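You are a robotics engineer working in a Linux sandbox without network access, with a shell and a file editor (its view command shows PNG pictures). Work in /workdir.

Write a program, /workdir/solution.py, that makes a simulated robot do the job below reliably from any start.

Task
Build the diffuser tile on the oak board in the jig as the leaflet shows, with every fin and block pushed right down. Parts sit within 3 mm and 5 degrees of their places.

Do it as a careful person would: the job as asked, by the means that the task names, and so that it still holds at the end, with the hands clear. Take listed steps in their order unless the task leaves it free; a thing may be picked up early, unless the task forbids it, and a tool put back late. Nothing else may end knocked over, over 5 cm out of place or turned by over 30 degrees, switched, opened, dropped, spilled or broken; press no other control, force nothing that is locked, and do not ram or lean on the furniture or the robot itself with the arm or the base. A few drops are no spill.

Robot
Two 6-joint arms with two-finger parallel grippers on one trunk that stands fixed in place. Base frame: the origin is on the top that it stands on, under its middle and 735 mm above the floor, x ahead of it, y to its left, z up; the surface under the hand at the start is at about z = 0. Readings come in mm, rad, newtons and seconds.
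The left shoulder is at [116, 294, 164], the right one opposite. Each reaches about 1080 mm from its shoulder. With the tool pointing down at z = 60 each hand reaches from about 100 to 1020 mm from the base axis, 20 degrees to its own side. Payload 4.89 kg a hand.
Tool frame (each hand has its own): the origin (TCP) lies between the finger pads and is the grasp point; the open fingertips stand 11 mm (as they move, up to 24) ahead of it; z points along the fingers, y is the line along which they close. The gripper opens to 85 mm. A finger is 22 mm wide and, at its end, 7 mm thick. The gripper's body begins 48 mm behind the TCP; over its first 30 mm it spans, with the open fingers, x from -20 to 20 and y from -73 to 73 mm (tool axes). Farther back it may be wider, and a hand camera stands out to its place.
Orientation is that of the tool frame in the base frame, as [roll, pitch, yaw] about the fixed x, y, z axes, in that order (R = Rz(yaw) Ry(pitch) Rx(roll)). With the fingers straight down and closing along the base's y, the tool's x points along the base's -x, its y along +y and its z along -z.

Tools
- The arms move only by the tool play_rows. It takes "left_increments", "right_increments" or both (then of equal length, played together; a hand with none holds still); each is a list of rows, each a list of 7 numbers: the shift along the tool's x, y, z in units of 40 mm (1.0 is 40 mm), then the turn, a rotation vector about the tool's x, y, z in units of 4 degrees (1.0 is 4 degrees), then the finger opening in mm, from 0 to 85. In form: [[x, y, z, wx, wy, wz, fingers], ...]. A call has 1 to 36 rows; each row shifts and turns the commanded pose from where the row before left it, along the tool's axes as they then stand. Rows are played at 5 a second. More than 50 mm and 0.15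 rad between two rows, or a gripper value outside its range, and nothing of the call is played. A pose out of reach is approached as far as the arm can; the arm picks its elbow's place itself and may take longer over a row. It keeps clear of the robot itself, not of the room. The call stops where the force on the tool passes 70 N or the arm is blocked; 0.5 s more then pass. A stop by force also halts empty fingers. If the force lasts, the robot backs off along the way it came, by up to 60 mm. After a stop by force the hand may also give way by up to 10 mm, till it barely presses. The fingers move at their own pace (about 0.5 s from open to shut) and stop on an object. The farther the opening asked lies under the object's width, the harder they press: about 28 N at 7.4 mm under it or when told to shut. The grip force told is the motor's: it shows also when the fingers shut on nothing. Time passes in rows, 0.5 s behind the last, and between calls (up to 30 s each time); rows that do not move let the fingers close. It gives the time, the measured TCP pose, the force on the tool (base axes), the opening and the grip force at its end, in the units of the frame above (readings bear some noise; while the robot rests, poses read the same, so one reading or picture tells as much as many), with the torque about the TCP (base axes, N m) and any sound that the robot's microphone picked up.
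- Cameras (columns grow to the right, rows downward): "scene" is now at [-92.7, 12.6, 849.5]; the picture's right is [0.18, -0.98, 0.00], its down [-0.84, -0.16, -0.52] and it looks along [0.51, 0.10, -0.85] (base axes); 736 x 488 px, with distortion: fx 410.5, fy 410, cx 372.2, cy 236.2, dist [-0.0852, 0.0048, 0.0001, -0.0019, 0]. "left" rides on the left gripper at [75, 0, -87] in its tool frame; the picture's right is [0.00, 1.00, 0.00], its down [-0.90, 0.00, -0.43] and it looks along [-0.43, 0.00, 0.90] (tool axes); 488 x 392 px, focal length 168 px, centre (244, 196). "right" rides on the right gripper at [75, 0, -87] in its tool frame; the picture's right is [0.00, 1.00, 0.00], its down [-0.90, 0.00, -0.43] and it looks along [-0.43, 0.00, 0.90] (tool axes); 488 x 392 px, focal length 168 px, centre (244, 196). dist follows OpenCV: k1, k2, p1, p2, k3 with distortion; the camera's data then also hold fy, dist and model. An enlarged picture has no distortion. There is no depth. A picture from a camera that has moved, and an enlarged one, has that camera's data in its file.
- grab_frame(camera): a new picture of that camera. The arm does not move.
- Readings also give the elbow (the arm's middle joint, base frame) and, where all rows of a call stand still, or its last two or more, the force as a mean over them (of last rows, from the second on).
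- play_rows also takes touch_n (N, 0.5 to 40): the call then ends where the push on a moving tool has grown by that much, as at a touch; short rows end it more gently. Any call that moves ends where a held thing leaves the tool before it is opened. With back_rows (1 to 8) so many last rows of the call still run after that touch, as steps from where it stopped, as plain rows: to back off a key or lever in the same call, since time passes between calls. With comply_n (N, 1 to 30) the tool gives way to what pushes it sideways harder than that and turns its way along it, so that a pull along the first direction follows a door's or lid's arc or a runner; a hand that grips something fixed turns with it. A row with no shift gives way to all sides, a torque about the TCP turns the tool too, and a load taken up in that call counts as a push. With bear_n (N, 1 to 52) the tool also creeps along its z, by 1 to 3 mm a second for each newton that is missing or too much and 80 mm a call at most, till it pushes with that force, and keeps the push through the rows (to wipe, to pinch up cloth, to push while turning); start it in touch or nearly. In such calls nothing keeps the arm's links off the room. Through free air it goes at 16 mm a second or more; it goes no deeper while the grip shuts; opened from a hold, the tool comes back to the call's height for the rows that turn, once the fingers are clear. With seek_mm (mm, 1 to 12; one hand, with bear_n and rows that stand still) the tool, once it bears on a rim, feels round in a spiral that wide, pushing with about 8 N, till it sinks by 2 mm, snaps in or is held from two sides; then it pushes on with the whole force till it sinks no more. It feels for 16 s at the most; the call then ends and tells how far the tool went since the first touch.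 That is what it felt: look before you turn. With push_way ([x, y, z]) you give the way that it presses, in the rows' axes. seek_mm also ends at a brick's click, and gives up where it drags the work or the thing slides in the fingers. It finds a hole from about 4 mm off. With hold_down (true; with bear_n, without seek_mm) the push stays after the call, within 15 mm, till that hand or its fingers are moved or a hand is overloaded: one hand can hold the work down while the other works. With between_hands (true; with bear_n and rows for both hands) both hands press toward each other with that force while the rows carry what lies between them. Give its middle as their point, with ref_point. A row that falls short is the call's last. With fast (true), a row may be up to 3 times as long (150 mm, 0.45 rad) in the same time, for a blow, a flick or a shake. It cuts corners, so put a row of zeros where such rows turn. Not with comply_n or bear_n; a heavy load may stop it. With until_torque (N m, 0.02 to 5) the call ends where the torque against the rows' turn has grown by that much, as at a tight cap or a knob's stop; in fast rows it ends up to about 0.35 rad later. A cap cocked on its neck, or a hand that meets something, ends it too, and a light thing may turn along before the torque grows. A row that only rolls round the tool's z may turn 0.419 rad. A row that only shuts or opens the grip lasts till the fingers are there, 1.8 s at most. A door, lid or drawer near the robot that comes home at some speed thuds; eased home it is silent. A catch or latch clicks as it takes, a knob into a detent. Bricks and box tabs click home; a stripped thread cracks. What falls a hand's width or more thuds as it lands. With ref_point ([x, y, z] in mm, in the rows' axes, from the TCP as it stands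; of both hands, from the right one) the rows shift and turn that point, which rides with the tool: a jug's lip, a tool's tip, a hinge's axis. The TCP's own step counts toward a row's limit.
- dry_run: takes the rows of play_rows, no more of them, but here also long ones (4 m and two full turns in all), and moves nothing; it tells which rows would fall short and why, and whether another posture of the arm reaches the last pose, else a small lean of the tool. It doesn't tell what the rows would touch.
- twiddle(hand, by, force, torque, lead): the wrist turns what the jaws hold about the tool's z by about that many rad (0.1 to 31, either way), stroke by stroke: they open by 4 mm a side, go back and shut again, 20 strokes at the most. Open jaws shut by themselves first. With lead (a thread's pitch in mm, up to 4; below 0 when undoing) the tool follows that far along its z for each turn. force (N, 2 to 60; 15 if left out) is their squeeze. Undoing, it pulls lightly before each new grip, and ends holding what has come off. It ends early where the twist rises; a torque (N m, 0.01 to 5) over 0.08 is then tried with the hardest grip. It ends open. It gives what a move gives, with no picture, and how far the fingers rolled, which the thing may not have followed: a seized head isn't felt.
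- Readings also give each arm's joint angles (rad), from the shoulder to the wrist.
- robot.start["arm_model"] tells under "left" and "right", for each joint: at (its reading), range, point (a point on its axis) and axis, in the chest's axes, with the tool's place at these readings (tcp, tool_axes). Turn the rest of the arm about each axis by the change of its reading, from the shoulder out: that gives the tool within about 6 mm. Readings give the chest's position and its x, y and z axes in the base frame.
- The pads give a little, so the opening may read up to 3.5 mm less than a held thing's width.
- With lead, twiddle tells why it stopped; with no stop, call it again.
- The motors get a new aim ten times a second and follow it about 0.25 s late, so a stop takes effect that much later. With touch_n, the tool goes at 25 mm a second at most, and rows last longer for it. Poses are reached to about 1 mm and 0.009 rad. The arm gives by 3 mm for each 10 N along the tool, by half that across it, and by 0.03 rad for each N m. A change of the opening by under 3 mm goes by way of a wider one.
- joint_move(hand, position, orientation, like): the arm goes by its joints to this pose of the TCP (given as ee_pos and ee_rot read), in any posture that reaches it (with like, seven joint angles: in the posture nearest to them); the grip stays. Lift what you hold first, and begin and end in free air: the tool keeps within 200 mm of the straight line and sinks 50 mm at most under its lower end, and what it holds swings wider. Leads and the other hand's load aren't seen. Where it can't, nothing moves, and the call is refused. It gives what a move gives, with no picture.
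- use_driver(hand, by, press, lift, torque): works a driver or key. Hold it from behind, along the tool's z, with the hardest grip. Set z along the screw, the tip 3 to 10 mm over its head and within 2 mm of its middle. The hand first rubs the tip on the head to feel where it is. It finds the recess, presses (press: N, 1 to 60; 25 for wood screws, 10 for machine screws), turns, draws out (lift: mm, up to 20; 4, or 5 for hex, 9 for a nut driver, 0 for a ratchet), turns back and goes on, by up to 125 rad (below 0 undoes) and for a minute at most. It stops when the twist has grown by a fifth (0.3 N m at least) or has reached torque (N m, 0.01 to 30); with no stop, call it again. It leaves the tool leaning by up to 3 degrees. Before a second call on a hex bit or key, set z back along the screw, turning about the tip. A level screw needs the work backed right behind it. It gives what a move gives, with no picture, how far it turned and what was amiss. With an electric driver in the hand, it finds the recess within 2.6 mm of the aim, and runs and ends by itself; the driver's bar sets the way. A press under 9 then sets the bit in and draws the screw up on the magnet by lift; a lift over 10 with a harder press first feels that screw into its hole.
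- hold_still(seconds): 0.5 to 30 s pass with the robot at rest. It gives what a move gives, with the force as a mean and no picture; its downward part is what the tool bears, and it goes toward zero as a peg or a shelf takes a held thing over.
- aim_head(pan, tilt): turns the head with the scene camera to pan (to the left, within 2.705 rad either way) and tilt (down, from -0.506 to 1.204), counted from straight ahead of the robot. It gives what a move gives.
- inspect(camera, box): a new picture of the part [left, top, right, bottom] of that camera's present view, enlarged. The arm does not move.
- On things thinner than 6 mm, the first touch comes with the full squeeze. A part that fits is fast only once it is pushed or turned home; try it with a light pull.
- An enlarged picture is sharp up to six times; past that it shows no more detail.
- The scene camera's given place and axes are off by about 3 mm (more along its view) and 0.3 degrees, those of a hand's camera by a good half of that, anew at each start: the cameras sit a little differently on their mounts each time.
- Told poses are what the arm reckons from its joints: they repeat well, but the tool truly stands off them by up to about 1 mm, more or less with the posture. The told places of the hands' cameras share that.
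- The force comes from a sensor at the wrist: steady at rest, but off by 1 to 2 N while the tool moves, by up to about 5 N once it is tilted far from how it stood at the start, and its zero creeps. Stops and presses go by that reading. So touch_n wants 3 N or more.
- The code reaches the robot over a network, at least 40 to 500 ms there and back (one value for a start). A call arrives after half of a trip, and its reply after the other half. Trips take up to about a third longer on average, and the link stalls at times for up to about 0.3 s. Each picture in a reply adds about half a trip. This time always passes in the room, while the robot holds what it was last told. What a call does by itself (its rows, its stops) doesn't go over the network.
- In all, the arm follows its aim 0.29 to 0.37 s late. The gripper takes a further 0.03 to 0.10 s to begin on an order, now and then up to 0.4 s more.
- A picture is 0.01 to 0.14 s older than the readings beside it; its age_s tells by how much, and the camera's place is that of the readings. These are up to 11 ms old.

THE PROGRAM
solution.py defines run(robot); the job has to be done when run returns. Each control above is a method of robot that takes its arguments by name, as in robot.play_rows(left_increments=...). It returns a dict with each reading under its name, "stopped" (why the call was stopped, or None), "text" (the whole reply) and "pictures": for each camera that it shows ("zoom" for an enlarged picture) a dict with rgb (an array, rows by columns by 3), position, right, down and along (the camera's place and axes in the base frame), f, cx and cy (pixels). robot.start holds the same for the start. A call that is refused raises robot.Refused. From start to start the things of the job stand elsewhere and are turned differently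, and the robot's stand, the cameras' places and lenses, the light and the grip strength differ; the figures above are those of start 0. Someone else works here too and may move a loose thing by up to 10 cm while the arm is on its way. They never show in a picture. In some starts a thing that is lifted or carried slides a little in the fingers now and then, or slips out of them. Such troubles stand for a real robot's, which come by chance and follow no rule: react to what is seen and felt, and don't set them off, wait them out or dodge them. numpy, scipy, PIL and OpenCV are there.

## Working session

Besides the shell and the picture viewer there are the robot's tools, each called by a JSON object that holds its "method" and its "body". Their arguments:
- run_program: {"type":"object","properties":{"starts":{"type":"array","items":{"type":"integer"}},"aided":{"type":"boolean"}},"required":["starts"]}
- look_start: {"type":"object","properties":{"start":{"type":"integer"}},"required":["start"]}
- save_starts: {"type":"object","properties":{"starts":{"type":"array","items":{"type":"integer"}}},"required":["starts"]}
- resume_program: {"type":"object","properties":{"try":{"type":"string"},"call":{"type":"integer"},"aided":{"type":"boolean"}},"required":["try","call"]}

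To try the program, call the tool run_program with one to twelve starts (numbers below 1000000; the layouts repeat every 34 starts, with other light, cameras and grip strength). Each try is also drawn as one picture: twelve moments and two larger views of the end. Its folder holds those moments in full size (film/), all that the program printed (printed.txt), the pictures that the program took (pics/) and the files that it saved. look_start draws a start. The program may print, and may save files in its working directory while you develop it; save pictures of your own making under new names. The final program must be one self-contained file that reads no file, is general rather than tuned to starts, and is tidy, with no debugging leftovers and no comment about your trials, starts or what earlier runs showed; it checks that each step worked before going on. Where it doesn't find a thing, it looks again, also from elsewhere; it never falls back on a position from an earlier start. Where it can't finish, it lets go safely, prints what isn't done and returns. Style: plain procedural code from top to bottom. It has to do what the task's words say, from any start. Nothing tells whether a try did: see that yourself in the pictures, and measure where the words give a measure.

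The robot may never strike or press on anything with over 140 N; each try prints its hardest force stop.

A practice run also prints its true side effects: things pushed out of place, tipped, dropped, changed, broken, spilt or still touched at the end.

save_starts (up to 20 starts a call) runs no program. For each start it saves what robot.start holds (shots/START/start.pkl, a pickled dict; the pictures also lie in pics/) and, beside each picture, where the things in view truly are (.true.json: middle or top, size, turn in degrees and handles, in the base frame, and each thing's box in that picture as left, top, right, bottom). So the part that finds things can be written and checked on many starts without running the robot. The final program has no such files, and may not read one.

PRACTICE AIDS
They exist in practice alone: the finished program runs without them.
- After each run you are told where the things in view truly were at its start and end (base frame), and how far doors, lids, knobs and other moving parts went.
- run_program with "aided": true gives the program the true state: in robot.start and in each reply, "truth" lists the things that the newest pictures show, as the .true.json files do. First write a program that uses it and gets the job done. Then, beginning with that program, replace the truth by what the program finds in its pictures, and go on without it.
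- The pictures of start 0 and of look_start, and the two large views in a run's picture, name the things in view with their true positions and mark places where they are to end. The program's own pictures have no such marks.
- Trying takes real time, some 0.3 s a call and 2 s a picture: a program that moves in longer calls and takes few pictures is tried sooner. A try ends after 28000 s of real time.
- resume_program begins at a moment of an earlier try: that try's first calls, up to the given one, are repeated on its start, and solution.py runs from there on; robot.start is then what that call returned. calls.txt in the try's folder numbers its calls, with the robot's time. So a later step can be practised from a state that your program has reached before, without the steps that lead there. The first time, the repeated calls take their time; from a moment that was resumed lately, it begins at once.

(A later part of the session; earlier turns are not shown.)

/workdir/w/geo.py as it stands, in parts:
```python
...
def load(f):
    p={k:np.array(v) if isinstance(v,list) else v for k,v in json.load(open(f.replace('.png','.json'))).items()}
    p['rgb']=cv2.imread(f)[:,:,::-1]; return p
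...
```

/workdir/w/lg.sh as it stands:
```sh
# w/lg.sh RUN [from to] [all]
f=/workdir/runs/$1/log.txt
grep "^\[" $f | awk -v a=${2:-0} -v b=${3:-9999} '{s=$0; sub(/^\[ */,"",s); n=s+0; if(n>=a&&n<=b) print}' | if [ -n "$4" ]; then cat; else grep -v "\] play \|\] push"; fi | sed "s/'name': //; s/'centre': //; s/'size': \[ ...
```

{"method": "run_program", "body": {"starts": [6019,6020,6021,6023,6027,6028,6030,6035,6039,6043,6046,6049], "aided": true}}

```text
start 6019: the program ran to its end; ended at 1266 s after 504 calls; force stops 0; side effects: none; picture: runs/036_start6019/film.png
truly, at the start (base frame, mm): birch fin middle [825.0, 111.0, 29.0], turned 176.0 degrees; walnut fin middle [427.0, 114.0, 26.0], turned -103.0 degrees; birch fin middle [823.0, 75.0, 29.0], turned 176.0 degrees; walnut fin middle [392.0, 122.0, 26.0], turned -103.0 degrees; birch fin middle [820.0, 39.0, 29.0], turned 176.0 degrees; walnut fin middle [356.0, 130.0, 26.0], turned -103.0 degrees; birch fin middle [817.0, 3.0, 29.0], turned 176.0 degrees; walnut fin middle [321.0, 138.0, 26.0], turned -103.0 degrees; medium teal block middle [258.0, 53.0, 23.0], turned -179.0 degrees; short yellow block middle [837.0, 240.0, 13.0], turned -143.0 degrees; tall red block middle [142.0, 91.0, 32.0], turned 175.0 degrees; short yellow block middle [959.0, 3.0, 13.0], turned 168.0 degrees; tall red block middle [306.0, -11.0, 32.0], turned 163.0 degrees; medium teal block middle [221.0, -12.0, 23.0], turned -169.0 degrees; tall red block middle [995.0, 84.0, 32.0], turned -151.0 degrees; medium teal block middle [233.0, 114.0, 23.0], turned -165.0 degrees
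truly, at the end (base frame, mm): birch fin middle [580.0, 5.0, 35.0], turned -180.0 degrees; walnut fin middle [651.0, 75.0, 38.0], turned -90.0 degrees; birch fin middle [580.0, 52.0, 35.0], turned -180.0 degrees; walnut fin middle [604.0, 75.0, 38.0], turned 90.0 degrees; birch fin middle [580.0, 99.0, 35.0], turned -180.0 degrees; walnut fin middle [557.0, 75.0, 38.0], turned -90.0 degrees; birch fin middle [580.0, 146.0, 35.0], turned 0.0 degrees; walnut fin middle [510.0, 75.0, 38.0], turned -90.0 degrees; medium teal block middle [258.0, 53.0, 23.0], turned -179.0 degrees; tall red block middle [142.0, 91.0, 32.0], turned 175.0 degrees; short yellow block middle [959.0, 3.0, 13.0], turned 168.0 degrees; tall red block middle [306.0, -11.0, 32.0], turned 163.0 degrees; medium teal block middle [221.0, -12.0, 23.0], turned -169.0 degrees; medium teal block middle [233.0, 114.0, 23.0], turned -165.0 degrees; short yellow block middle [167.0, 329.0, 13.0], turned -175.0 degrees; grooved oak board middle [581.0, 75.0, 9.0], turned 180.0 degrees
birch fin 1: the birch part slipped out of the fingers
birch fin 1: the fingers did not close on the birch part
birch fin 1: the fingers did not close on the birch part
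birch fin 1: the fingers did not close on the birch part
birch fin 1: the fingers did not close on the birch part
birch fin 1: the fingers did not close on the birch part
birch fin 1: the fingers did not close on the birch part
walnut fin 2: the walnut part slipped out of the fingers
Stopped: dev stop. Not done: yellow block of the back row, teal block of the back row, red block of the back row, yellow block of the middle row, teal block of the middle row, red block of the middle row, yellow block of the front row, teal block of the front row, red block of the front row.
calls 504 pics 100 [501 1262.1]

start 6020: the program ran to its end; ended at 591 s after 293 calls; force stops 0; side effects: none; picture: runs/036_start6020/film.png
truly, at the start (base frame, mm): birch fin middle [783.0, 75.0, 29.0], turned 168.0 degrees; walnut fin middle [387.0, 135.0, 26.0], turned -102.0 degrees; birch fin middle [775.0, 40.0, 29.0], turned 168.0 degrees; walnut fin middle [352.0, 143.0, 26.0], turned -102.0 degrees; birch fin middle [768.0, 4.0, 29.0], turned 168.0 degrees; walnut fin middle [317.0, 150.0, 26.0], turned -102.0 degrees; birch fin middle [761.0, -31.0, 29.0], turned 168.0 degrees; walnut fin middle [282.0, 158.0, 26.0], turned -102.0 degrees; medium teal block middle [321.0, -24.0, 23.0], turned -71.0 degrees; short yellow block middle [894.0, 267.0, 13.0], turned -151.0 degrees; tall red block middle [114.0, 156.0, 32.0], turned 86.0 degrees; short yellow block middle [946.0, 89.0, 13.0], turned -165.0 degrees; tall red block middle [213.0, 31.0, 32.0], turned 68.0 degrees; medium teal block middle [79.0, 86.0, 23.0], turned -137.0 degrees; tall red block middle [947.0, -51.0, 32.0], turned -58.0 degrees; medium teal block middle [192.0, 182.0, 23.0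], turned -174.0 degrees
truly, at the end (base frame, mm): birch fin middle [530.0, 51.0, 35.0], turned 180.0 degrees; walnut fin middle [601.0, 75.0, 38.0], turned -90.0 degrees; birch fin middle [530.0, 4.0, 35.0], turned 180.0 degrees; walnut fin middle [554.0, 75.0, 38.0], turned -90.0 degrees; birch fin middle [531.0, 145.0, 35.0], turned 180.0 degrees; walnut fin middle [460.0, 75.0, 38.0], turned -90.0 degrees; birch fin middle [531.0, 98.0, 35.0], turned 180.0 degrees; walnut fin middle [507.0, 75.0, 38.0], turned 90.0 degrees; medium teal block middle [321.0, -24.0, 23.0], turned -71.0 degrees; tall red block middle [114.0, 156.0, 32.0], turned 86.0 degrees; short yellow block middle [946.0, 89.0, 13.0], turned -165.0 degrees; tall red block middle [213.0, 31.0, 32.0], turned 68.0 degrees; medium teal block middle [79.0, 86.0, 23.0], turned -137.0 degrees; tall red block middle [947.0, -51.0, 32.0], turned -58.0 degrees; medium teal block middle [175.0, 185.0, 23.0], turned -175.0 degrees; short yellow block middle [211.0, 363.0, 13.0], turned -54.0 degrees
birch fin 1: the birch part slipped out of the fingers
birch fin 4: the birch part slipped out of the fingers
walnut fin 1: the walnut part slipped out of the fingers
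walnut fin 3: the walnut part slipped out of the fingers
walnut fin 3: the walnut part slipped out of the fingers
walnut fin 3: stopped in row 2 (left hand): the held thing left the tool; the commanded pose is now the measured one
walnut fin 4: the walnut part slipped out of the fingers
walnut fin 4: stopped in row 1 (left hand): the held thing left the tool; the commanded pose is now the measured one
walnut fin 4: the walnut part slipped out of the fingers
Stopped: dev stop. Not done: yellow block of the back row, teal block of the back row, red block of the back row, yellow block of the middle row, teal block of the middle row, red block of the middle row, yellow block of the front row, teal block of the front row, red block of the front row.
calls 293 pics 45 [290  588.3]

start 6021: the program ran to its end; ended at 491 s after 210 calls; force stops 0; side effects: none; picture: runs/036_start6021/film.png
truly, at the start (base frame, mm): birch fin middle [273.0, 284.0, 29.0], turned -110.0 degrees; walnut fin middle [258.0, -127.0, 26.0], turned 19.0 degrees; birch fin middle [307.0, 272.0, 29.0], turned -110.0 degrees; walnut fin middle [270.0, -161.0, 26.0], turned 19.0 degrees; birch fin middle [341.0, 260.0, 29.0], turned -110.0 degrees; walnut fin middle [281.0, -195.0, 26.0], turned 19.0 degrees; birch fin middle [375.0, 248.0, 29.0], turned -110.0 degrees; walnut fin middle [293.0, -229.0, 26.0], turned 19.0 degrees; medium teal block middle [306.0, -310.0, 23.0], turned -68.0 degrees; short yellow block middle [150.0, 283.0, 13.0], turned -91.0 degrees; tall red block middle [265.0, -418.0, 32.0], turned -32.0 degrees; short yellow block middle [292.0, 447.0, 13.0], turned -75.0 degrees; tall red block middle [431.0, -237.0, 32.0], turned -85.0 degrees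; medium teal block middle [384.0, -359.0, 23.0], turned -102.0 degrees; medium teal block middle [148.0, -259.0, 23.0], turned -62.0 degrees; short yellow block middle [216.0, -333.0, 13.0], turned 166.0 degrees
truly, at the end (base frame, mm): birch fin middle [255.0, 30.0, 35.0], turned -90.0 degrees; walnut fin middle [325.0, 100.0, 38.0], turned 0.0 degrees; birch fin middle [396.0, 29.0, 35.0], turned -90.0 degrees; walnut fin middle [325.0, 53.0, 38.0], turned 0.0 degrees; birch fin middle [302.0, 30.0, 35.0], turned -90.0 degrees; walnut fin middle [325.0, 6.0, 38.0], turned 0.0 degrees; birch fin middle [349.0, 30.0, 35.0], turned -90.0 degrees; walnut fin middle [325.0, -41.0, 38.0], turned 0.0 degrees; medium teal block middle [306.0, -310.0, 23.0], turned -68.0 degrees; short yellow block middle [150.0, 283.0, 13.0], turned -91.0 degrees; tall red block middle [265.0, -418.0, 32.0], turned -32.0 degrees; short yellow block middle [292.0, 447.0, 13.0], turned -75.0 degrees; tall red block middle [431.0, -237.0, 32.0], turned -85.0 degrees; medium teal block middle [384.0, -359.0, 23.0], turned -102.0 degrees; tall red block middle [214.0, 468.0, 32.0], turned -163.0 degrees; medium teal block middle [148.0, -259.0, 23.0], turned -62.0 degrees
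birch fin 3: injected drop
birch fin 4: the birch part slipped out of the fingers
Stopped: dev stop. Not done: yellow block of the back row, teal block of the back row, red block of the back row, yellow block of the middle row, teal block of the middle row, red block of the middle row, yellow block of the front row, teal block of the front row, red block of the front row.
calls 210 pics 32 [207  486.7]

start 6023: the program ran to its end; ended at 490 s after 243 calls; force stops 0; side effects: none; picture: runs/036_start6023/film.png
truly, at the start (base frame, mm): birch fin middle [773.0, 187.0, 29.0], turned 156.0 degrees; walnut fin middle [387.0, 139.0, 26.0], turned -87.0 degrees; birch fin middle [759.0, 154.0, 29.0], turned 156.0 degrees; walnut fin middle [352.0, 137.0, 26.0], turned -87.0 degrees; birch fin middle [744.0, 121.0, 29.0], turned 156.0 degrees; walnut fin middle [316.0, 135.0, 26.0], turned -87.0 degrees; birch fin middle [730.0, 88.0, 29.0], turned 156.0 degrees; walnut fin middle [280.0, 133.0, 26.0], turned -87.0 degrees; medium teal block middle [194.0, 91.0, 23.0], turned -154.0 degrees; short yellow block middle [892.0, 202.0, 13.0], turned -167.0 degrees; tall red block middle [113.0, 144.0, 32.0], turned -150.0 degrees; short yellow block middle [889.0, -28.0, 13.0], turned 173.0 degrees; tall red block middle [233.0, -14.0, 32.0], turned -143.0 degrees; medium teal block middle [113.0, 42.0, 23.0], turned -175.0 degrees; tall red block middle [988.0, 10.0, 32.0], turned 98.0 degrees; medium teal block middle [306.0, 295.0, 23.0], turned 151.0 degrees
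truly, at the end (base frame, mm): birch fin middle [531.0, 146.0, 35.0], turned -180.0 degrees; walnut fin middle [601.0, 75.0, 38.0], turned -90.0 degrees; birch fin middle [531.0, 99.0, 35.0], turned -180.0 degrees; walnut fin middle [554.0, 75.0, 38.0], turned -90.0 degrees; birch fin middle [530.0, 52.0, 35.0], turned -180.0 degrees; walnut fin middle [507.0, 75.0, 38.0], turned -90.0 degrees; birch fin middle [530.0, 5.0, 35.0], turned -180.0 degrees; walnut fin middle [460.0, 75.0, 38.0], turned -90.0 degrees; medium teal block middle [194.0, 91.0, 23.0], turned -154.0 degrees; tall red block middle [113.0, 144.0, 32.0], turned -150.0 degrees; short yellow block middle [889.0, -28.0, 13.0], turned 173.0 degrees; tall red block middle [233.0, -14.0, 32.0], turned -143.0 degrees; medium teal block middle [113.0, 42.0, 23.0], turned -175.0 degrees; tall red block middle [988.0, 10.0, 32.0], turned 98.0 degrees; medium teal block middle [306.0, 295.0, 23.0], turned 151.0 degrees; short yellow block middle [228.0, 294.0, 13.0], turned 62.0 degrees
birch fin 1: the birch part slipped out of the fingers
birch fin 4: the birch part slipped out of the fingers
walnut fin 2: the walnut part slipped out of the fingers
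walnut fin 3: the walnut part slipped out of the fingers
Stopped: dev stop. Not done: yellow block of the back row, teal block of the back row, red block of the back row, yellow block of the middle row, teal block of the middle row, red block of the middle row, yellow block of the front row, teal block of the front row, red block of the front row.
calls 243 pics 34 [240  486.7]

start 6027: the program ran to its end; ended at 439 s after 213 calls; force stops 0; side effects: none; picture: runs/036_start6027/film.png
truly, at the start (base frame, mm): birch fin middle [258.0, 224.0, 29.0], turned -82.0 degrees; walnut fin middle [310.0, -121.0, 26.0], turned -10.0 degrees; birch fin middle [294.0, 229.0, 29.0], turned -82.0 degrees; walnut fin middle [304.0, -157.0, 26.0], turned -10.0 degrees; birch fin middle [330.0, 233.0, 29.0], turned -82.0 degrees; walnut fin middle [298.0, -192.0, 26.0], turned -10.0 degrees; birch fin middle [365.0, 238.0, 29.0], turned -82.0 degrees; walnut fin middle [291.0, -227.0, 26.0], turned -10.0 degrees; medium teal block middle [303.0, -298.0, 23.0], turned -138.0 degrees; short yellow block middle [108.0, 269.0, 13.0], turned -110.0 degrees; tall red block middle [300.0, -419.0, 32.0], turned -103.0 degrees; short yellow block middle [348.0, 430.0, 13.0], turned -127.0 degrees; tall red block middle [376.0, -291.0, 32.0], turned 81.0 degrees; medium teal block middle [425.0, -371.0, 23.0], turned -81.0 degrees; medium teal block middle [109.0, -223.0, 23.0], turned -98.0 degrees; short yellow block middle [192.0, -399.0, 13.0], turned -86.0 degrees
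truly, at the end (base frame, mm): birch fin middle [254.0, 30.0, 35.0], turned -90.0 degrees; walnut fin middle [324.0, 101.0, 38.0], turned 0.0 degrees; birch fin middle [301.0, 30.0, 35.0], turned -90.0 degrees; walnut fin middle [324.0, 54.0, 38.0], turned 0.0 degrees; birch fin middle [395.0, 30.0, 35.0], turned -90.0 degrees; walnut fin middle [324.0, -40.0, 38.0], turned 0.0 degrees; birch fin middle [348.0, 30.0, 35.0], turned -90.0 degrees; walnut fin middle [324.0, 7.0, 38.0], turned 0.0 degrees; medium teal block middle [303.0, -298.0, 23.0], turned -138.0 degrees; short yellow block middle [108.0, 269.0, 13.0], turned -110.0 degrees; tall red block middle [300.0, -419.0, 32.0], turned -103.0 degrees; short yellow block middle [348.0, 430.0, 13.0], turned -127.0 degrees; tall red block middle [376.0, -291.0, 32.0], turned 81.0 degrees; medium teal block middle [425.0, -371.0, 23.0], turned -81.0 degrees; tall red block middle [177.0, 268.0, 32.0], turned -89.0 degrees; medium teal block middle [109.0, -223.0, 23.0], turned -98.0 degrees
birch fin 4: the birch part slipped out of the fingers
birch fin 4: the birch fin 4 is not right down
walnut fin 3: the walnut part slipped out of the fingers
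walnut fin 4: the walnut part slipped out of the fingers
Stopped: dev stop. Not done: yellow block of the back row, teal block of the back row, red block of the back row, yellow block of the middle row, teal block of the middle row, red block of the middle row, yellow block of the front row, teal block of the front row, red block of the front row.
calls 213 pics 31 [210  435.2]

start 6028: the program ran to its end; ended at 836 s after 365 calls; force stops 0; side effects: none; picture: runs/036_start6028/film.png
truly, at the start (base frame, mm): birch fin middle [225.0, -292.0, 29.0], turned -18.0 degrees; walnut fin middle [635.0, -213.0, 26.0], turned 90.0 degrees; birch fin middle [236.0, -258.0, 29.0], turned -18.0 degrees; walnut fin middle [671.0, -213.0, 26.0], turned 90.0 degrees; birch fin middle [247.0, -224.0, 29.0], turned -18.0 degrees; walnut fin middle [707.0, -213.0, 26.0], turned 90.0 degrees; birch fin middle [259.0, -190.0, 29.0], turned -18.0 degrees; walnut fin middle [743.0, -213.0, 26.0], turned 90.0 degrees; medium teal block middle [845.0, -195.0, 23.0], turned -106.0 degrees; tall red block middle [926.0, -226.0, 32.0], turned 31.0 degrees; short yellow block middle [44.0, -103.0, 13.0], turned -1.0 degrees; tall red block middle [792.0, -86.0, 32.0], turned 53.0 degrees; medium teal block middle [926.0, -136.0, 23.0], turned -22.0 degrees; tall red block middle [87.0, -192.0, 32.0], turned -34.0 degrees; medium teal block middle [725.0, -351.0, 23.0], turned 16.0 degrees; short yellow block middle [849.0, -372.0, 13.0], turned 96.0 degrees
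truly, at the end (base frame, mm): birch fin middle [470.0, -105.0, 35.0], turned 0.0 degrees; walnut fin middle [400.0, -175.0, 38.0], turned 90.0 degrees; birch fin middle [471.0, -199.0, 35.0], turned 0.0 degrees; walnut fin middle [447.0, -175.0, 38.0], turned 90.0 degrees; birch fin middle [471.0, -246.0, 35.0], turned 0.0 degrees; walnut fin middle [494.0, -175.0, 38.0], turned 90.0 degrees; birch fin middle [470.0, -152.0, 35.0], turned 0.0 degrees; walnut fin middle [541.0, -175.0, 38.0], turned 90.0 degrees; medium teal block middle [845.0, -195.0, 23.0], turned -106.0 degrees; short yellow block middle [67.0, -284.0, 13.0], turned 20.0 degrees; tall red block middle [926.0, -226.0, 32.0], turned 31.0 degrees; short yellow block middle [44.0, -103.0, 13.0], turned -1.0 degrees; tall red block middle [792.0, -86.0, 32.0], turned 53.0 degrees; medium teal block middle [926.0, -136.0, 23.0], turned -22.0 degrees; tall red block middle [87.0, -192.0, 32.0], turned -34.0 degrees; medium teal block middle [725.0, -351.0, 23.0], turned 16.0 degrees
birch fin 1: the birch part slipped out of the fingers
birch fin 3: the birch part slipped out of the fingers
birch fin 3: stopped in row 1 (left hand): the held thing left the tool; the commanded pose is now the measured one
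walnut fin 1: the walnut part slipped out of the fingers
walnut fin 1: the fingers did not close on the walnut part
walnut fin 1: the walnut part slipped out of the fingers
walnut fin 1: stopped in row 1 (left hand): the held thing left the tool; the commanded pose is now the measured one
walnut fin 2: the walnut part slipped out of the fingers
walnut fin 2: the walnut fin 2 is not right down
Stopped: dev stop. Not done: yellow block of the back row, teal block of the back row, red block of the back row, yellow block of the middle row, teal block of the middle row, red block of the middle row, yellow block of the front row, teal block of the front row, red block of the front row.
calls 365 pics 59 [362  832.5]

start 6030: the program ran to its end; ended at 1984 s after 847 calls; force stops 0; side effects: none; picture: runs/036_start6030/film.png
truly, at the start (base frame, mm): birch fin middle [738.0, 106.0, 29.0], turned -170.0 degrees; walnut fin middle [387.0, 84.0, 26.0], turned -96.0 degrees; birch fin middle [744.0, 70.0, 29.0], turned -170.0 degrees; walnut fin middle [351.0, 88.0, 26.0], turned -96.0 degrees; birch fin middle [751.0, 35.0, 29.0], turned -170.0 degrees; walnut fin middle [316.0, 92.0, 26.0], turned -96.0 degrees; birch fin middle [757.0, 0.0, 29.0], turned -170.0 degrees; walnut fin middle [280.0, 96.0, 26.0], turned -96.0 degrees; medium teal block middle [174.0, 100.0, 23.0], turned 72.0 degrees; short yellow block middle [942.0, 135.0, 13.0], turned 158.0 degrees; tall red block middle [82.0, 170.0, 32.0], turned -177.0 degrees; short yellow block middle [911.0, -50.0, 13.0], turned -149.0 degrees; tall red block middle [216.0, 19.0, 32.0], turned 179.0 degrees; medium teal block middle [89.0, 46.0, 23.0], turned -163.0 degrees; tall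 red block middle [812.0, 194.0, 32.0], turned 150.0 degrees; medium teal block middle [309.0, 249.0, 23.0], turned -163.0 degrees
truly, at the end (base frame, mm): birch fin middle [530.0, 98.0, 35.0], turned 180.0 degrees; walnut fin middle [600.0, 75.0, 42.0], turned -91.0 degrees; birch fin middle [531.0, 145.0, 35.0], turned 180.0 degrees; walnut fin middle [351.0, 88.0, 26.0], turned -96.0 degrees; birch fin middle [530.0, 51.0, 35.0], turned 180.0 degrees; walnut fin middle [316.0, 92.0, 26.0], turned -96.0 degrees; birch fin middle [539.0, 2.0, 21.0], turned -167.0 degrees; walnut fin middle [280.0, 96.0, 26.0], turned -96.0 degrees; medium teal block middle [174.0, 100.0, 23.0], turned 72.0 degrees; short yellow block middle [942.0, 135.0, 13.0], turned 158.0 degrees; tall red block middle [82.0, 170.0, 32.0], turned -177.0 degrees; short yellow block middle [911.0, -50.0, 13.0], turned -149.0 degrees; tall red block middle [216.0, 19.0, 32.0], turned 179.0 degrees; medium teal block middle [89.0, 46.0, 23.0], turned -163.0 degrees; tall red block middle [812.0, 194.0, 32.0], turned 150.0 degrees; medium teal block middle [309.0, 249.0, 23.0], turned -163.0 degrees
birch fin 1: the birch part slipped out of the fingers
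birch fin 1: stopped in row 1 (left hand): the held thing left the tool; the commanded pose is now the measured one
birch fin 1: the birch part slipped out of the fingers
birch fin 2: the birch fin 2 is not right down
birch fin 2: the birch part slipped out of the fingers
birch fin 2: the fingers did not close on the birch part
birch fin 2: the fingers did not close on the birch part
birch fin 2: the birch fin 2 is not right down
birch fin 2: the birch fin 2 is not right down
birch fin 2: the birch fin 2 is not right down
birch fin 4: the birch part slipped out of the fingers
walnut fin 1: the walnut part slipped out of the fingers
walnut fin 1: the walnut fin 1 is not right down
walnut fin 1: the walnut fin 1 is not right down
walnut fin 1: the walnut fin 1 is not right down
walnut fin 1: the walnut fin 1 is not right down
walnut fin 1: the walnut fin 1 is not right down
walnut fin 1: the walnut fin 1 is not right down
walnut fin 1: the walnut fin 1 is not right down
walnut fin 1: the walnut fin 1 is not right down
walnut fin 1: the walnut fin 1 is not right down
walnut fin 1: the walnut fin 1 is not right down
walnut fin 1: the walnut fin 1 is not right down
walnut fin 1: the walnut fin 1 is not right down
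walnut fin 1: the walnut fin 1 is not right down
walnut fin 1: the walnut fin 1 is not right down
walnut fin 1: the walnut fin 1 is not right down
walnut fin 1: the walnut fin 1 is not right down
walnut fin 1: the walnut fin 1 is not right down
walnut fin 1: the walnut fin 1 is not right down
Stopped: gave up on the walnut fin 1. Not done: walnut fin 1, walnut fin 2, walnut fin 3, walnut fin 4, yellow block of the back row, teal block of the back row, red block of the back row, yellow block of the middle row, teal block of the middle row, red block of the middle row, yellow block of the front row, teal block of the front row, red block of the front row.
calls 847 pics 162 [844 1981.0]

start 6035: the program ran to its end; ended at 1166 s after 546 calls; force stops 0; side effects: none; picture: runs/036_start6035/film.png
truly, at the start (base frame, mm): birch fin middle [778.0, 78.0, 29.0], turned 160.0 degrees; walnut fin middle [387.0, 166.0, 26.0], turned -107.0 degrees; birch fin middle [766.0, 44.0, 29.0], turned 160.0 degrees; walnut fin middle [352.0, 177.0, 26.0], turned -107.0 degrees; birch fin middle [753.0, 11.0, 29.0], turned 160.0 degrees; walnut fin middle [318.0, 188.0, 26.0], turned -107.0 degrees; birch fin middle [741.0, -23.0, 29.0], turned 160.0 degrees; walnut fin middle [284.0, 199.0, 26.0], turned -107.0 degrees; medium teal block middle [164.0, 123.0, 23.0], turned -161.0 degrees; short yellow block middle [912.0, 233.0, 13.0], turned 158.0 degrees; tall red block middle [75.0, 99.0, 32.0], turned 107.0 degrees; short yellow block middle [948.0, -17.0, 13.0], turned 168.0 degrees; tall red block middle [292.0, 48.0, 32.0], turned -166.0 degrees; medium teal block middle [108.0, 10.0, 23.0], turned -174.0 degrees; tall red block middle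 [985.0, 82.0, 32.0], turned -125.0 degrees; medium teal block middle [208.0, 222.0, 23.0], turned 118.0 degrees
truly, at the end (base frame, mm): birch fin middle [530.0, 145.0, 35.0], turned 180.0 degrees; walnut fin middle [531.0, 256.0, 20.0], turned 152.0 degrees; birch fin middle [530.0, 98.0, 35.0], turned 180.0 degrees; walnut fin middle [352.0, 177.0, 26.0], turned -107.0 degrees; birch fin middle [530.0, 51.0, 35.0], turned 180.0 degrees; walnut fin middle [318.0, 188.0, 26.0], turned -107.0 degrees; birch fin middle [530.0, 17.0, 21.0], turned 175.0 degrees; walnut fin middle [601.0, 75.0, 41.0], turned -90.0 degrees; medium teal block middle [164.0, 123.0, 23.0], turned -161.0 degrees; short yellow block middle [912.0, 233.0, 13.0], turned 158.0 degrees; tall red block middle [75.0, 99.0, 32.0], turned 107.0 degrees; short yellow block middle [948.0, -17.0, 13.0], turned 168.0 degrees; tall red block middle [292.0, 48.0, 32.0], turned -166.0 degrees; medium teal block middle [108.0, 10.0, 23.0], turned -174.0 degrees; medium teal block middle [208.0, 222.0, 23.0], turned 118.0 degrees; short yellow block middle [269.0, 360.0, 13.0], turned 129.0 degrees
birch fin 1: the birch part slipped out of the fingers
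walnut fin 1: the walnut part slipped out of the fingers
walnut fin 1: the walnut fin 1 is not right down
walnut fin 1: the walnut fin 1 is not right down
walnut fin 1: the walnut fin 1 is not right down
walnut fin 1: the walnut fin 1 is not right down
walnut fin 1: the walnut fin 1 is not right down
walnut fin 1: the walnut fin 1 is not right down
walnut fin 1: the walnut fin 1 is not right down
walnut fin 1: the walnut fin 1 is not right down
walnut fin 1: the walnut fin 1 is not right down
walnut fin 1: the walnut fin 1 is not right down
walnut fin 1: the walnut fin 1 is not right down
walnut fin 1: the walnut fin 1 is not right down
walnut fin 1: the walnut fin 1 is not right down
walnut fin 1: the walnut fin 1 is not right down
walnut fin 1: the walnut fin 1 is not right down
walnut fin 1: the walnut fin 1 is not right down
walnut fin 1: the walnut fin 1 is not right down
walnut fin 1: the walnut fin 1 is not right down
Stopped: gave up on the walnut fin 1. Not done: walnut fin 1, walnut fin 2, walnut fin 3, walnut fin 4, yellow block of the back row, teal block of the back row, red block of the back row, yellow block of the middle row, teal block of the middle row, red block of the middle row, yellow block of the front row, teal block of the front row, red block of the front row.
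calls 546 pics 102 [543 1162.3]

start 6039: the program ran to its end; ended at 468 s after 215 calls; force stops 0; side effects: none; picture: runs/036_start6039/film.png
truly, at the start (base frame, mm): birch fin middle [185.0, 351.0, 29.0], turned -95.0 degrees; walnut fin middle [233.0, -29.0, 26.0], turned -8.0 degrees; birch fin middle [220.0, 347.0, 29.0], turned -95.0 degrees; walnut fin middle [228.0, -64.0, 26.0], turned -8.0 degrees; birch fin middle [256.0, 344.0, 29.0], turned -95.0 degrees; walnut fin middle [223.0, -100.0, 26.0], turned -8.0 degrees; birch fin middle [292.0, 341.0, 29.0], turned -95.0 degrees; walnut fin middle [218.0, -136.0, 26.0], turned -8.0 degrees; medium teal block middle [297.0, -228.0, 23.0], turned -71.0 degrees; short yellow block middle [322.0, 469.0, 13.0], turned -60.0 degrees; tall red block middle [308.0, -322.0, 32.0], turned -101.0 degrees; short yellow block middle [413.0, 508.0, 13.0], turned -90.0 degrees; tall red block middle [373.0, -157.0, 32.0], turned -92.0 degrees; medium teal block middle [397.0, -286.0, 23.0], turned -59.0 degrees; tall red block middle [376.0, 397.0, 32.0], turned -86.0 degrees; medium teal block middle [184.0, -209.0, 23.0], turned -91.0 degrees
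truly, at the end (base frame, mm): birch fin middle [255.0, 130.0, 35.0], turned -90.0 degrees; walnut fin middle [325.0, 201.0, 38.0], turned 0.0 degrees; birch fin middle [302.0, 130.0, 35.0], turned -90.0 degrees; walnut fin middle [325.0, 154.0, 38.0], turned 0.0 degrees; birch fin middle [349.0, 130.0, 35.0], turned -90.0 degrees; walnut fin middle [325.0, 106.0, 38.0], turned 0.0 degrees; birch fin middle [396.0, 130.0, 35.0], turned -90.0 degrees; walnut fin middle [325.0, 59.0, 38.0], turned 0.0 degrees; medium teal block middle [297.0, -228.0, 23.0], turned -71.0 degrees; short yellow block middle [322.0, 469.0, 13.0], turned -60.0 degrees; tall red block middle [308.0, -322.0, 32.0], turned -101.0 degrees; short yellow block middle [413.0, 508.0, 13.0], turned -90.0 degrees; tall red block middle [373.0, -157.0, 32.0], turned -92.0 degrees; medium teal block middle [397.0, -286.0, 23.0], turned -59.0 degrees; tall red block middle [376.0, 397.0, 32.0], turned -86.0 degrees; medium teal block middle [184.0, -209.0, 23.0], turned -91.0 degrees
birch fin 4: the birch part slipped out of the fingers
walnut fin 1: injected drop
Stopped: dev stop. Not done: yellow block of the back row, teal block of the back row, red block of the back row, yellow block of the middle row, teal block of the middle row, red block of the middle row, yellow block of the front row, teal block of the front row, red block of the front row.
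calls 215 pics 32 [212  463.8]

start 6043: the program ran to its end; ended at 606 s after 287 calls; force stops 0; side effects: none; picture: runs/036_start6043/film.png
truly, at the start (base frame, mm): birch fin middle [231.0, -241.0, 29.0], turned -16.0 degrees; walnut fin middle [616.0, -293.0, 26.0], turned 101.0 degrees; birch fin middle [241.0, -206.0, 29.0], turned -16.0 degrees; walnut fin middle [652.0, -286.0, 26.0], turned 101.0 degrees; birch fin middle [251.0, -172.0, 29.0], turned -16.0 degrees; walnut fin middle [687.0, -278.0, 26.0], turned 101.0 degrees; birch fin middle [261.0, -137.0, 29.0], turned -16.0 degrees; walnut fin middle [722.0, -271.0, 26.0], turned 101.0 degrees; medium teal block middle [699.0, -114.0, 23.0], turned -21.0 degrees; short yellow block middle [88.0, -294.0, 13.0], turned -6.0 degrees; tall red block middle [867.0, -214.0, 32.0], turned 18.0 degrees; short yellow block middle [69.0, -117.0, 13.0], turned -13.0 degrees; tall red block middle [776.0, -122.0, 32.0], turned 18.0 degrees; medium teal block middle [862.0, -134.0, 23.0], turned 46.0 degrees; tall red block middle [92.0, -202.0, 32.0], turned -24.0 degrees; medium teal block middle [800.0, -270.0, 23.0], turned -9.0 degrees
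truly, at the end (base frame, mm): birch fin middle [470.0, -246.0, 35.0], turned 0.0 degrees; walnut fin middle [400.0, -175.0, 38.0], turned 90.0 degrees; birch fin middle [470.0, -199.0, 35.0], turned 0.0 degrees; walnut fin middle [447.0, -175.0, 38.0], turned -90.0 degrees; birch fin middle [470.0, -152.0, 35.0], turned 0.0 degrees; walnut fin middle [494.0, -175.0, 38.0], turned 90.0 degrees; birch fin middle [470.0, -105.0, 35.0], turned 0.0 degrees; walnut fin middle [541.0, -175.0, 38.0], turned 90.0 degrees; medium teal block middle [699.0, -114.0, 23.0], turned -21.0 degrees; short yellow block middle [88.0, -294.0, 13.0], turned -6.0 degrees; tall red block middle [867.0, -214.0, 32.0], turned 18.0 degrees; short yellow block middle [69.0, -117.0, 13.0], turned -13.0 degrees; tall red block middle [776.0, -122.0, 32.0], turned 18.0 degrees; medium teal block middle [862.0, -134.0, 23.0], turned 46.0 degrees; tall red block middle [92.0, -202.0, 32.0], turned -24.0 degrees; medium teal block middle [800.0, -270.0, 23.0], turned -9.0 degrees
walnut fin 1: injected drop
walnut fin 2: the walnut part slipped out of the fingers
walnut fin 2: the walnut fin 2 is not right down
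Stopped: dev stop. Not done: yellow block of the back row, teal block of the back row, red block of the back row, yellow block of the middle row, teal block of the middle row, red block of the middle row, yellow block of the front row, teal block of the front row, red block of the front row.
calls 287 pics 38 [284  602.9]

start 6046: the program ran to its end; ended at 1773 s after 731 calls; force stops 0; side effects: none; picture: runs/036_start6046/film.png
truly, at the start (base frame, mm): birch fin middle [724.0, 254.0, 29.0], turned -147.0 degrees; walnut fin middle [365.0, 32.0, 26.0], turned -90.0 degrees; birch fin middle [743.0, 224.0, 29.0], turned -147.0 degrees; walnut fin middle [329.0, 32.0, 26.0], turned -90.0 degrees; birch fin middle [763.0, 193.0, 29.0], turned -147.0 degrees; walnut fin middle [293.0, 32.0, 26.0], turned -90.0 degrees; birch fin middle [782.0, 163.0, 29.0], turned -147.0 degrees; walnut fin middle [257.0, 32.0, 26.0], turned -90.0 degrees; medium teal block middle [192.0, 97.0, 23.0], turned -166.0 degrees; short yellow block middle [896.0, 233.0, 13.0], turned 162.0 degrees; tall red block middle [75.0, 113.0, 32.0], turned 177.0 degrees; short yellow block middle [846.0, -11.0, 13.0], turned -176.0 degrees; tall red block middle [198.0, -19.0, 32.0], turned -154.0 degrees; medium teal block middle [103.0, 38.0, 23.0], turned -173.0 degrees; tall red block middle [972.0, 21.0, 32.0], turned -148.0 degrees; medium teal block middle [180.0, 239.0, 23.0], turned 163.0 degrees
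truly, at the end (base frame, mm): birch fin middle [530.0, 51.0, 35.0], turned 180.0 degrees; walnut fin middle [365.0, 32.0, 26.0], turned -90.0 degrees; birch fin middle [761.0, 198.0, 29.0], turned -149.0 degrees; walnut fin middle [329.0, 32.0, 26.0], turned -90.0 degrees; birch fin middle [769.0, 186.0, 26.0], turned -149.0 degrees; walnut fin middle [293.0, 32.0, 26.0], turned -90.0 degrees; birch fin middle [530.0, 4.0, 35.0], turned 180.0 degrees; walnut fin middle [257.0, 32.0, 26.0], turned -90.0 degrees; medium teal block middle [192.0, 97.0, 23.0], turned -166.0 degrees; short yellow block middle [896.0, 233.0, 13.0], turned 162.0 degrees; tall red block middle [75.0, 113.0, 32.0], turned 177.0 degrees; short yellow block middle [846.0, -11.0, 13.0], turned -176.0 degrees; tall red block middle [198.0, -19.0, 32.0], turned -154.0 degrees; medium teal block middle [103.0, 38.0, 23.0], turned -173.0 degrees; tall red block middle [972.0, 21.0, 32.0], turned -148.0 degrees; medium teal block middle [180.0, 239.0, 23.0], turned 163.0 degrees
birch fin 1: the birch part slipped out of the fingers
birch fin 3: the birch part slipped out of the fingers
birch fin 3: stopped in row 1 (left hand): the held thing left the tool; the commanded pose is now the measured one
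birch fin 3: the fingers met something on the way down
birch fin 3: the fingers did not close on the birch part
birch fin 3: the fingers did not close on the birch part
Stopped: no birch part is found that a hand can take. Not done: birch fin 3, birch fin 4, walnut fin 1, walnut fin 2, walnut fin 3, walnut fin 4, yellow block of the back row, teal block of the back row, red block of the back row, yellow block of the middle row, teal block of the middle row, red block of the middle row, yellow block of the front row, teal block of the front row, red block of the front row.
calls 731 pics 276 [729 1770.5]

start 6049: the program ran to its end; ended at 545 s after 238 calls; force stops 0; side effects: df low0 is still touched; picture: runs/036_start6049/film.png
truly, at the start (base frame, mm): birch fin middle [827.0, 72.0, 29.0], turned 162.0 degrees; walnut fin middle [433.0, 192.0, 26.0], turned -105.0 degrees; birch fin middle [816.0, 38.0, 29.0], turned 162.0 degrees; walnut fin middle [398.0, 202.0, 26.0], turned -105.0 degrees; birch fin middle [804.0, 4.0, 29.0], turned 162.0 degrees; walnut fin middle [363.0, 211.0, 26.0], turned -105.0 degrees; birch fin middle [793.0, -30.0, 29.0], turned 162.0 degrees; walnut fin middle [329.0, 221.0, 26.0], turned -105.0 degrees; medium teal block middle [213.0, 103.0, 23.0], turned 174.0 degrees; short yellow block middle [918.0, 151.0, 13.0], turned 172.0 degrees; tall red block middle [306.0, 48.0, 32.0], turned 167.0 degrees; short yellow block middle [937.0, -58.0, 13.0], turned 154.0 degrees; tall red block middle [256.0, -16.0, 32.0], turned 98.0 degrees; medium teal block middle [173.0, 27.0, 23.0], turned -161.0 degrees; tall red block middle [997.0, 79.0, 32.0], turned 90.0 degrees; medium teal block middle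 [253.0, 234.0, 23.0], turned 164.0 degrees
truly, at the end (base frame, mm): birch fin middle [433.0, -15.0, 356.0], turned 151.0 degrees; walnut fin middle [433.0, 192.0, 26.0], turned -105.0 degrees; birch fin middle [580.0, 98.0, 35.0], turned 180.0 degrees; walnut fin middle [398.0, 202.0, 26.0], turned -105.0 degrees; birch fin middle [581.0, 51.0, 35.0], turned 180.0 degrees; walnut fin middle [363.0, 211.0, 26.0], turned -105.0 degrees; birch fin middle [581.0, 4.0, 35.0], turned 180.0 degrees; walnut fin middle [329.0, 221.0, 26.0], turned -105.0 degrees; medium teal block middle [213.0, 103.0, 23.0], turned 174.0 degrees; short yellow block middle [918.0, 151.0, 13.0], turned 172.0 degrees; tall red block middle [306.0, 48.0, 32.0], turned 167.0 degrees; tall red block middle [256.0, -16.0, 32.0], turned 98.0 degrees; medium teal block middle [173.0, 27.0, 23.0], turned -161.0 degrees; tall red block middle [997.0, 79.0, 32.0], turned 90.0 degrees; medium teal block middle [253.0, 234.0, 23.0], turned 164.0 degrees; short yellow block middle [121.0, 209.0, 13.0], turned 90.0 degrees
birch fin 1: the birch part slipped out of the fingers
birch fin 4: the birch part slipped out of the fingers
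birch fin 4: the birch fin 4 is not right down
birch fin 4: the fingers did not close on the birch part
birch fin 4: the fingers did not close on the birch part
birch fin 4: the fingers did not close on the birch part
birch fin 4: the fingers did not close on the birch part
birch fin 4: the fingers did not close on the birch part
birch fin 4: the fingers did not close on the birch part
birch fin 4: there is no room to stand the fin
birch fin 4: there is no room to put the part down
birch fin 4: there is no room to put the part down
birch fin 4: there is no room to put the part down
birch fin 4: there is no room to put the part down
birch fin 4: there is no room to put the part down
birch fin 4: there is no room to put the part down
birch fin 4: there is no room to put the part down
birch fin 4: there is no room to put the part down
birch fin 4: there is no room to put the part down
birch fin 4: there is no room to put the part down
Stopped: gave up on the birch fin 4. Not done: birch fin 4, walnut fin 1, walnut fin 2, walnut fin 3, walnut fin 4, yellow block of the back row, teal block of the back row, red block of the back row, yellow block of the middle row, teal block of the middle row, red block of the middle row, yellow block of the front row, teal block of the front row, red block of the front row.
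While clearing the hands: there is no room to put the part down
While clearing the hands: there is no room to put the part down
While clearing the hands: there is no room to put the part down
calls 238 pics 46 [238  544.7]
```

```bash
cd /workdir; W=165 sh w/lg.sh 036_start6035 100 190 | head -16; echo; W=165 sh w/lg.sh 036_start6030 100 520 | grep -v "look_closely" | cut -c1-150 | head -60
```

```text
[108  221.2] press_home birch fin 4 done
[110  224.2] look_closely #19 l w(386.6,166.3,6.0,72.7) err[-0.4  0.3  0. ] -0
[114  232.6] grasp l walnut [167.   6.  40.] (386.6,166.3,49.9,-107.3) tilt 0 open 28.0 gap 3 w 6.0 
[116  236.1] INJECT travel 0.63 at [565.0, 92.0, 142.1] w 0.0
[116  236.1] SETBACK in play the walnut part slipped out of the fingers [('left', '(565.0,92.0,142.1,-92.6)', 0.0)]
[123  245.6] fit_part #22 walnut score 0.58 mid [544.6 108.1  60.7] yaw -96 tilt 88 TRUE ([545.0, 108.0, 61.0], -97.0, 90)
[130  268.9] grasp l walnut [167.  40.   6.] (549.0,155.4,79.9,83.9) tilt 2 open 62.0 gap 6 w 40.0 RELAY
[135  281.7] set_down l (484.7,294.1,26.5,168.6)
[141  290.5] fit_part #25 walnut score 0.89 mid [530.6 285.1   2.9] yaw -11 tilt 90 TRUE ([531.0, 285.0, 3.0], -11.0, 90)
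[149  313.9] grasp l walnut [167.  40.   6.] (576.9,275.8,23.0,169.2) tilt 0 open 62.0 gap 7 w 40.0 RELAY
[157  335.9] hand_over from left true-held [0.4 0.8 0.9] tilt 45 z[337.0, 370.0]
[163  357.4] set_down r (531.0,254.8,43.9,151.4)
[167  367.2] look_closely #26 l w(283.7,198.9,6.0,-107.1) err[-0.3 -0.1 -0. ] -0
[171  376.1] grasp l walnut [167.   6.  40.] (283.7,198.9,49.9,72.9) tilt 0 open 28.0 gap 5 w 6.0 
[185  401.2] SETBACK in press_home the walnut fin 1 is not right down [('left', '(600.5,75.3,130.0,90.1)', 0.0)]

[105  252.9] grasp l birch [167.  46.   6.] (577.9,86.1,44.6,-177.2) tilt 3 open 68.0 gap 11 w 46.0 RELAY
[107  255.7] INJECT travel 0.05 at [578.5, 116.5, 123.3] w 34.0
[107  255.7] SETBACK in play the birch part slipped out of the fingers [('left', '(578.5,116.5,123.3,-169.9)', 34.0)]
[115  266.3] fit_part #27 birch score 0.36 mid [532.4  80.6  24.9] yaw -180 tilt 88 TRUE ([532.0, 80.0, 25.0], -180.0, 93)
[121  287.0] SETBACK in grasp the fingers did not close on the birch part [('left', '(578.3,80.4,47.2,-179.9)', 34.0)]
[128  296.3] fit_part #30 birch score 0.41 mid [532.5  84.3  24.1] yaw -176 tilt 100 TRUE ([532.0, 84.0, 24.0], -176.0, 98)
[134  316.5] SETBACK in grasp the fingers did not close on the birch part [('left', '(485.8,84.2,46.2,4.3)', 34.5)]
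[141  327.6] fit_part #33 birch score 0.43 mid [532.9  76.2  24.2] yaw -177 tilt 91 TRUE ([533.0, 76.0, 25.0], -177.0, 93)
[148  350.1] grasp l birch [167.  46.   6.] (486.3,74.8,40.7,2.8) tilt 2 open 68.0 gap 9 w 46.0 RELAY
[153  362.7] set_down l (503.9,245.9,25.4,59.6)
[160  372.9] fit_part #36 birch score 0.81 mid [527.1 285.2   3.7] yaw 59 tilt 88 TRUE ([527.0, 285.0, 3.0], -121.0, 90)
[167  396.3] grasp l birch [167.  46.   6.] (503.4,244.7,22.2,58.9) tilt 0 open 68.0 gap 8 w 46.0 RELAY
[175  416.7] hand_over from left true-held [ 0.4 -0.1 -0.2] tilt 45 z[337.0, 374.0]
[181  435.8] set_down r (437.2,315.2,49.9,151.4)
[189  454.8] grasp l birch [167.   6.  46.] (437.4,316.6,49.9,151.1) tilt 0 open 28.0 gap 25 w 6.0 
[203  499.0] rub (528.3,50.9,63.6,-179.6)
[206  503.8] SETBACK in press_home the birch fin 2 is not right down [('left', '(530.1,52.1,130.0,-179.6)', 0.0)]
[215  515.3] fit_part #40 birch score 0.44 mid [533.2  64.3  42.7] yaw -178 tilt 26 TRUE ([533.0, 64.0, 42.0], 2.0, 26)
[220  533.5] grasp l birch [167.   6.  46.] (530.9,75.8,66.9,-177.9) tilt 26 open 28.0 gap 18 w 6.0 RELAY
[226  547.0] set_down l (527.7,286.5,49.9,-105.6)
[233  558.5] grasp l birch [167.   6.  46.] (528.0,286.0,49.9,-105.6) tilt 0 open 28.0 gap 25 w 6.0 
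[246  600.8] rub (529.0,53.4,73.1,-179.6)
[249  604.8] SETBACK in press_home the birch fin 2 is not right down [('left', '(530.1,52.1,130.0,-179.6)', 0.0)]
[256  614.3] fit_part #44 birch score 0.44 mid [532.2  60.4  41.8] yaw 1 tilt 19 TRUE ([532.0, 60.0, 42.0], 1.0, 19)
[261  634.0] grasp l birch [167.   6.  46.] (530.1,69.1,67.2,-178.9) tilt 19 open 28.0 gap 19 w 6.0 RELAY
[266  646.9] set_down l (527.7,286.5,49.9,-105.5)
[272  657.2] grasp l birch [167.   6.  46.] (527.6,286.3,49.9,-105.2) tilt 0 open 28.0 gap 25 w 6.0 
[285  700.4] rub (529.6,52.2,55.4,-178.9)
[288  705.5] SETBACK in press_home the birch fin 2 is not right down [('left', '(530.1,52.1,130.0,-178.9)', 0.0)]
[295  715.1] fit_part #48 birch score 0.42 mid [530.8  73.3  21.6] yaw 1 tilt 90 TRUE ([530.0, 72.0, 21.0], 2.0, 90)
[302  738.5] grasp l birch [167.  46.   6.] (484.1,71.8,40.3,-178.6) tilt 0 open 68.0 gap 9 w 46.0 RELAY
[307  751.1] set_down l (515.1,241.2,25.4,-105.5)
[316  762.9] fit_part #51 birch score 0.76 mid [527.  286.1   3.5] yaw -105 tilt 89 TRUE ([527.0, 286.0, 3.0], 75.0, 90)
[323  785.5] grasp l birch [167.  46.   6.] (539.7,331.7,22.2,74.6) tilt 0 open 68.0 gap 8 w 46.0 RELAY
[333  808.4] hand_over from left true-held [ 0.1  0.7 -0.9] tilt 45 z[338.0, 375.0]
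[339  827.5] set_down r (437.2,315.2,49.9,151.4)
[347  846.5] grasp l birch [167.   6.  46.] (436.4,316.3,49.9,151.4) tilt 0 open 28.0 gap 25 w 6.0 
[358  873.2] press_home birch fin 2 done
[364  883.9] grasp l birch [167.   6.  46.] (739.0,99.6,55.9,-170.0) tilt 0 open 20.0 gap 5 w 6.0 
[372  898.0] press_home birch fin 3 done
[378  908.8] grasp l birch [167.   6.  46.] (746.1,63.6,55.9,-170.0) tilt 0 open 28.0 gap 11 w 6.0 
[380  911.8] INJECT travel 0.17 at [674.2, 92.4, 139.6] w 0.0
[380  911.8] SETBACK in play the birch part slipped out of the fingers [('left', '(674.2,92.4,139.6,-173.2)', 0.0)]
[387  921.7] fit_part #57 birch score 0.36 mid [726.7  78.6  28.9] yaw 7 tilt 1 TRUE ([727.0, 78.0, 29.0], -173.0, 0)
[393  940.7] grasp l birch [167.   6.  46.] (726.8,78.4,55.9,-173.2) tilt 0 open 28.0 gap 11 w 6.0 
[401  954.9] press_home birch fin 4 done
[407  967.8] grasp l walnut [167.   6.  40.] (387.0,84.6,49.9,83.7) tilt 0 open 28.0 gap 5 w 6.0 
[409  972.0] INJECT travel 0.99 at [600.2, 74.4, 142.8] w 0.0
[409  972.0] SETBACK in play the walnut part slipped out of the fingers [('left', '(600.2,74.4,142.8,89.5)', 0.0)]
[423  998.6] jiggle 6.0 (600.8,77.2,93.8,90.1)
[431 1010.9] SETBACK in press_home the walnut fin 1 is not right down [('left', '(600.6,75.5,130.0,90.1)', 0.0)]
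[439 1024.3] fit_part #62 walnut score 0.26 mid [601.   76.   42.5] yaw -90 tilt 2 TRUE ([601.0, 76.0, 42.0], -90.0, 3)
[447 1041.9] fit_part #65 walnut score 0.38 mid [599.   76.9  40.3] yaw 90 tilt 173 TRUE ([601.0, 76.0, 42.0], -90.0, 3)
[457 1069.9] SETBACK in press_home the walnut fin 1 is not right down [('left', '(600.6,75.5,130.0,89.8)', 0.0)]
[465 1083.3] fit_part #68 walnut score 0.25 mid [600.6  76.5  42.4] yaw 90 tilt 4 TRUE ([600.0, 76.0, 42.0], -90.0, 3)
[471 1099.5] fit_part #71 walnut score 0.35 mid [598.   77.1  42.3] yaw 90 tilt 174 TRUE ([600.0, 76.0, 42.0], -90.0, 3)
[481 1127.4] SETBACK in press_home the walnut fin 1 is not right down [('left', '(600.6,75.5,130.0,90.1)', 0.0)]
[489 1140.9] fit_part #74 walnut score 0.25 mid [601.1  75.5  41.4] yaw -90 tilt 2 TRUE ([601.0, 76.0, 42.0], -90.0, 3)
[497 1158.9] fit_part #77 walnut score 0.38 mid [599.6  75.8  40.5] yaw -90 tilt 176 TRUE ([601.0, 76.0, 42.0], -90.0, 3)
[507 1187.2] SETBACK in press_home the walnut fin 1 is not right down [('left', '(600.6,75.5,130.0,89.9)', 0.0)]
```

```bash
cd /workdir; cat > w/t53.py <<'EOF'
import pickle,sys,numpy as np
P=pickle.load(open(f'/workdir/runs/{sys.argv[1]}/pics.pkl','rb')); last=None
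bx,by=float(sys.argv[2]),float(sys.argv[3])
for k,p in enumerate(P):
    s=sorted((t['name'][0],tuple(int(v) for v in t['centre']),int(t['yaw'])%180,t['tilt']) for t in p['truth'] or [] if 'fin' in t['name'] and abs(t['centre'][0]-bx)<110 and abs(t['centre'][1]-by)<110 and not(t['centre'][2] in(35,38) and t['tilt']<4))
    if s!=last and k<int(sys.argv[4]): print(k,p['n'],s)
    last=s
EOF
python w/t53.py 036_start6035 530 75 32; echo; python w/t53.py 036_start6030 530 75 63;  W=150 sh w/lg.sh 036_start6030 60 105 | grep -v "look_closely"
```

```text
0 4 []
16 61 [('b', (529, 18, 21), 175, 90)]
20 119 [('b', (529, 18, 21), 175, 90), ('w', (545, 108, 61), 83, 90)]
23 137 [('b', (529, 18, 21), 175, 90)]
27 189 [('b', (529, 18, 21), 175, 90), ('w', (601, 75, 42), 90, 3)]
30 207 [('b', (529, 17, 21), 175, 90), ('w', (601, 75, 42), 90, 3)]

0 4 []
21 70 [('b', (532, 10, 21), 32, 90)]
22 92 [('b', (530, 82, 24), 3, 93), ('b', (532, 11, 21), 32, 90)]
25 110 [('b', (532, 10, 21), 32, 90), ('b', (532, 80, 25), 0, 93)]
28 124 [('b', (532, 84, 24), 4, 98), ('b', (533, 10, 21), 32, 90)]
31 137 [('b', (532, 9, 21), 31, 90), ('b', (533, 76, 25), 3, 93)]
34 156 [('b', (532, 9, 21), 31, 90)]
38 210 [('b', (533, 8, 21), 30, 90), ('b', (533, 64, 42), 2, 26)]
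41 229 [('b', (533, 9, 21), 30, 90)]
42 252 [('b', (532, 60, 42), 1, 19), ('b', (543, 2, 21), 26, 90)]
45 268 [('b', (543, 2, 21), 26, 90)]
46 291 [('b', (530, 72, 21), 2, 90), ('b', (543, -1, 21), 22, 90)]
49 310 [('b', (543, -1, 21), 22, 90)]
53 360 [('b', (541, 3, 21), 15, 90)]
60 434 [('b', (540, 4, 21), 15, 90), ('w', (601, 76, 42), 90, 3)]
[ 61  147.1] INJECT travel 0.94 at [530.1, 5.5, 149.5] w 0.0
[ 61  147.1] SETBACK in play the birch part slipped out of the fingers [('left', '(530.1,5.5,149.5,179.7)', 0.0)]
[ 66  159.7] press_home birch fin 1 done
[ 74  173.0] grasp l birch [167.   6.  46.] (750.5,35.6,55.9,-170.0) tilt 0 open 28.0 gap 6 w 6.0 
[ 86  213.9] rub (529.8,52.5,51.1,178.6)
[ 89  219.5] SETBACK in press_home the birch fin 2 is not right down [('left', '(530.1,52.1,130.0,178.6)', 0.0)]
[ 98  230.9] fit_part #24 birch score 0.37 mid [530.4  83.   24.4] yaw 3 tilt 92 TRUE ([530.0, 82.0, 24.0], -177.0, 93)
[105  252.9] grasp l birch [167.  46.   6.] (577.9,86.1,44.6,-177.2) tilt 3 open 68.0 gap 11 w 46.0 RELAY
```

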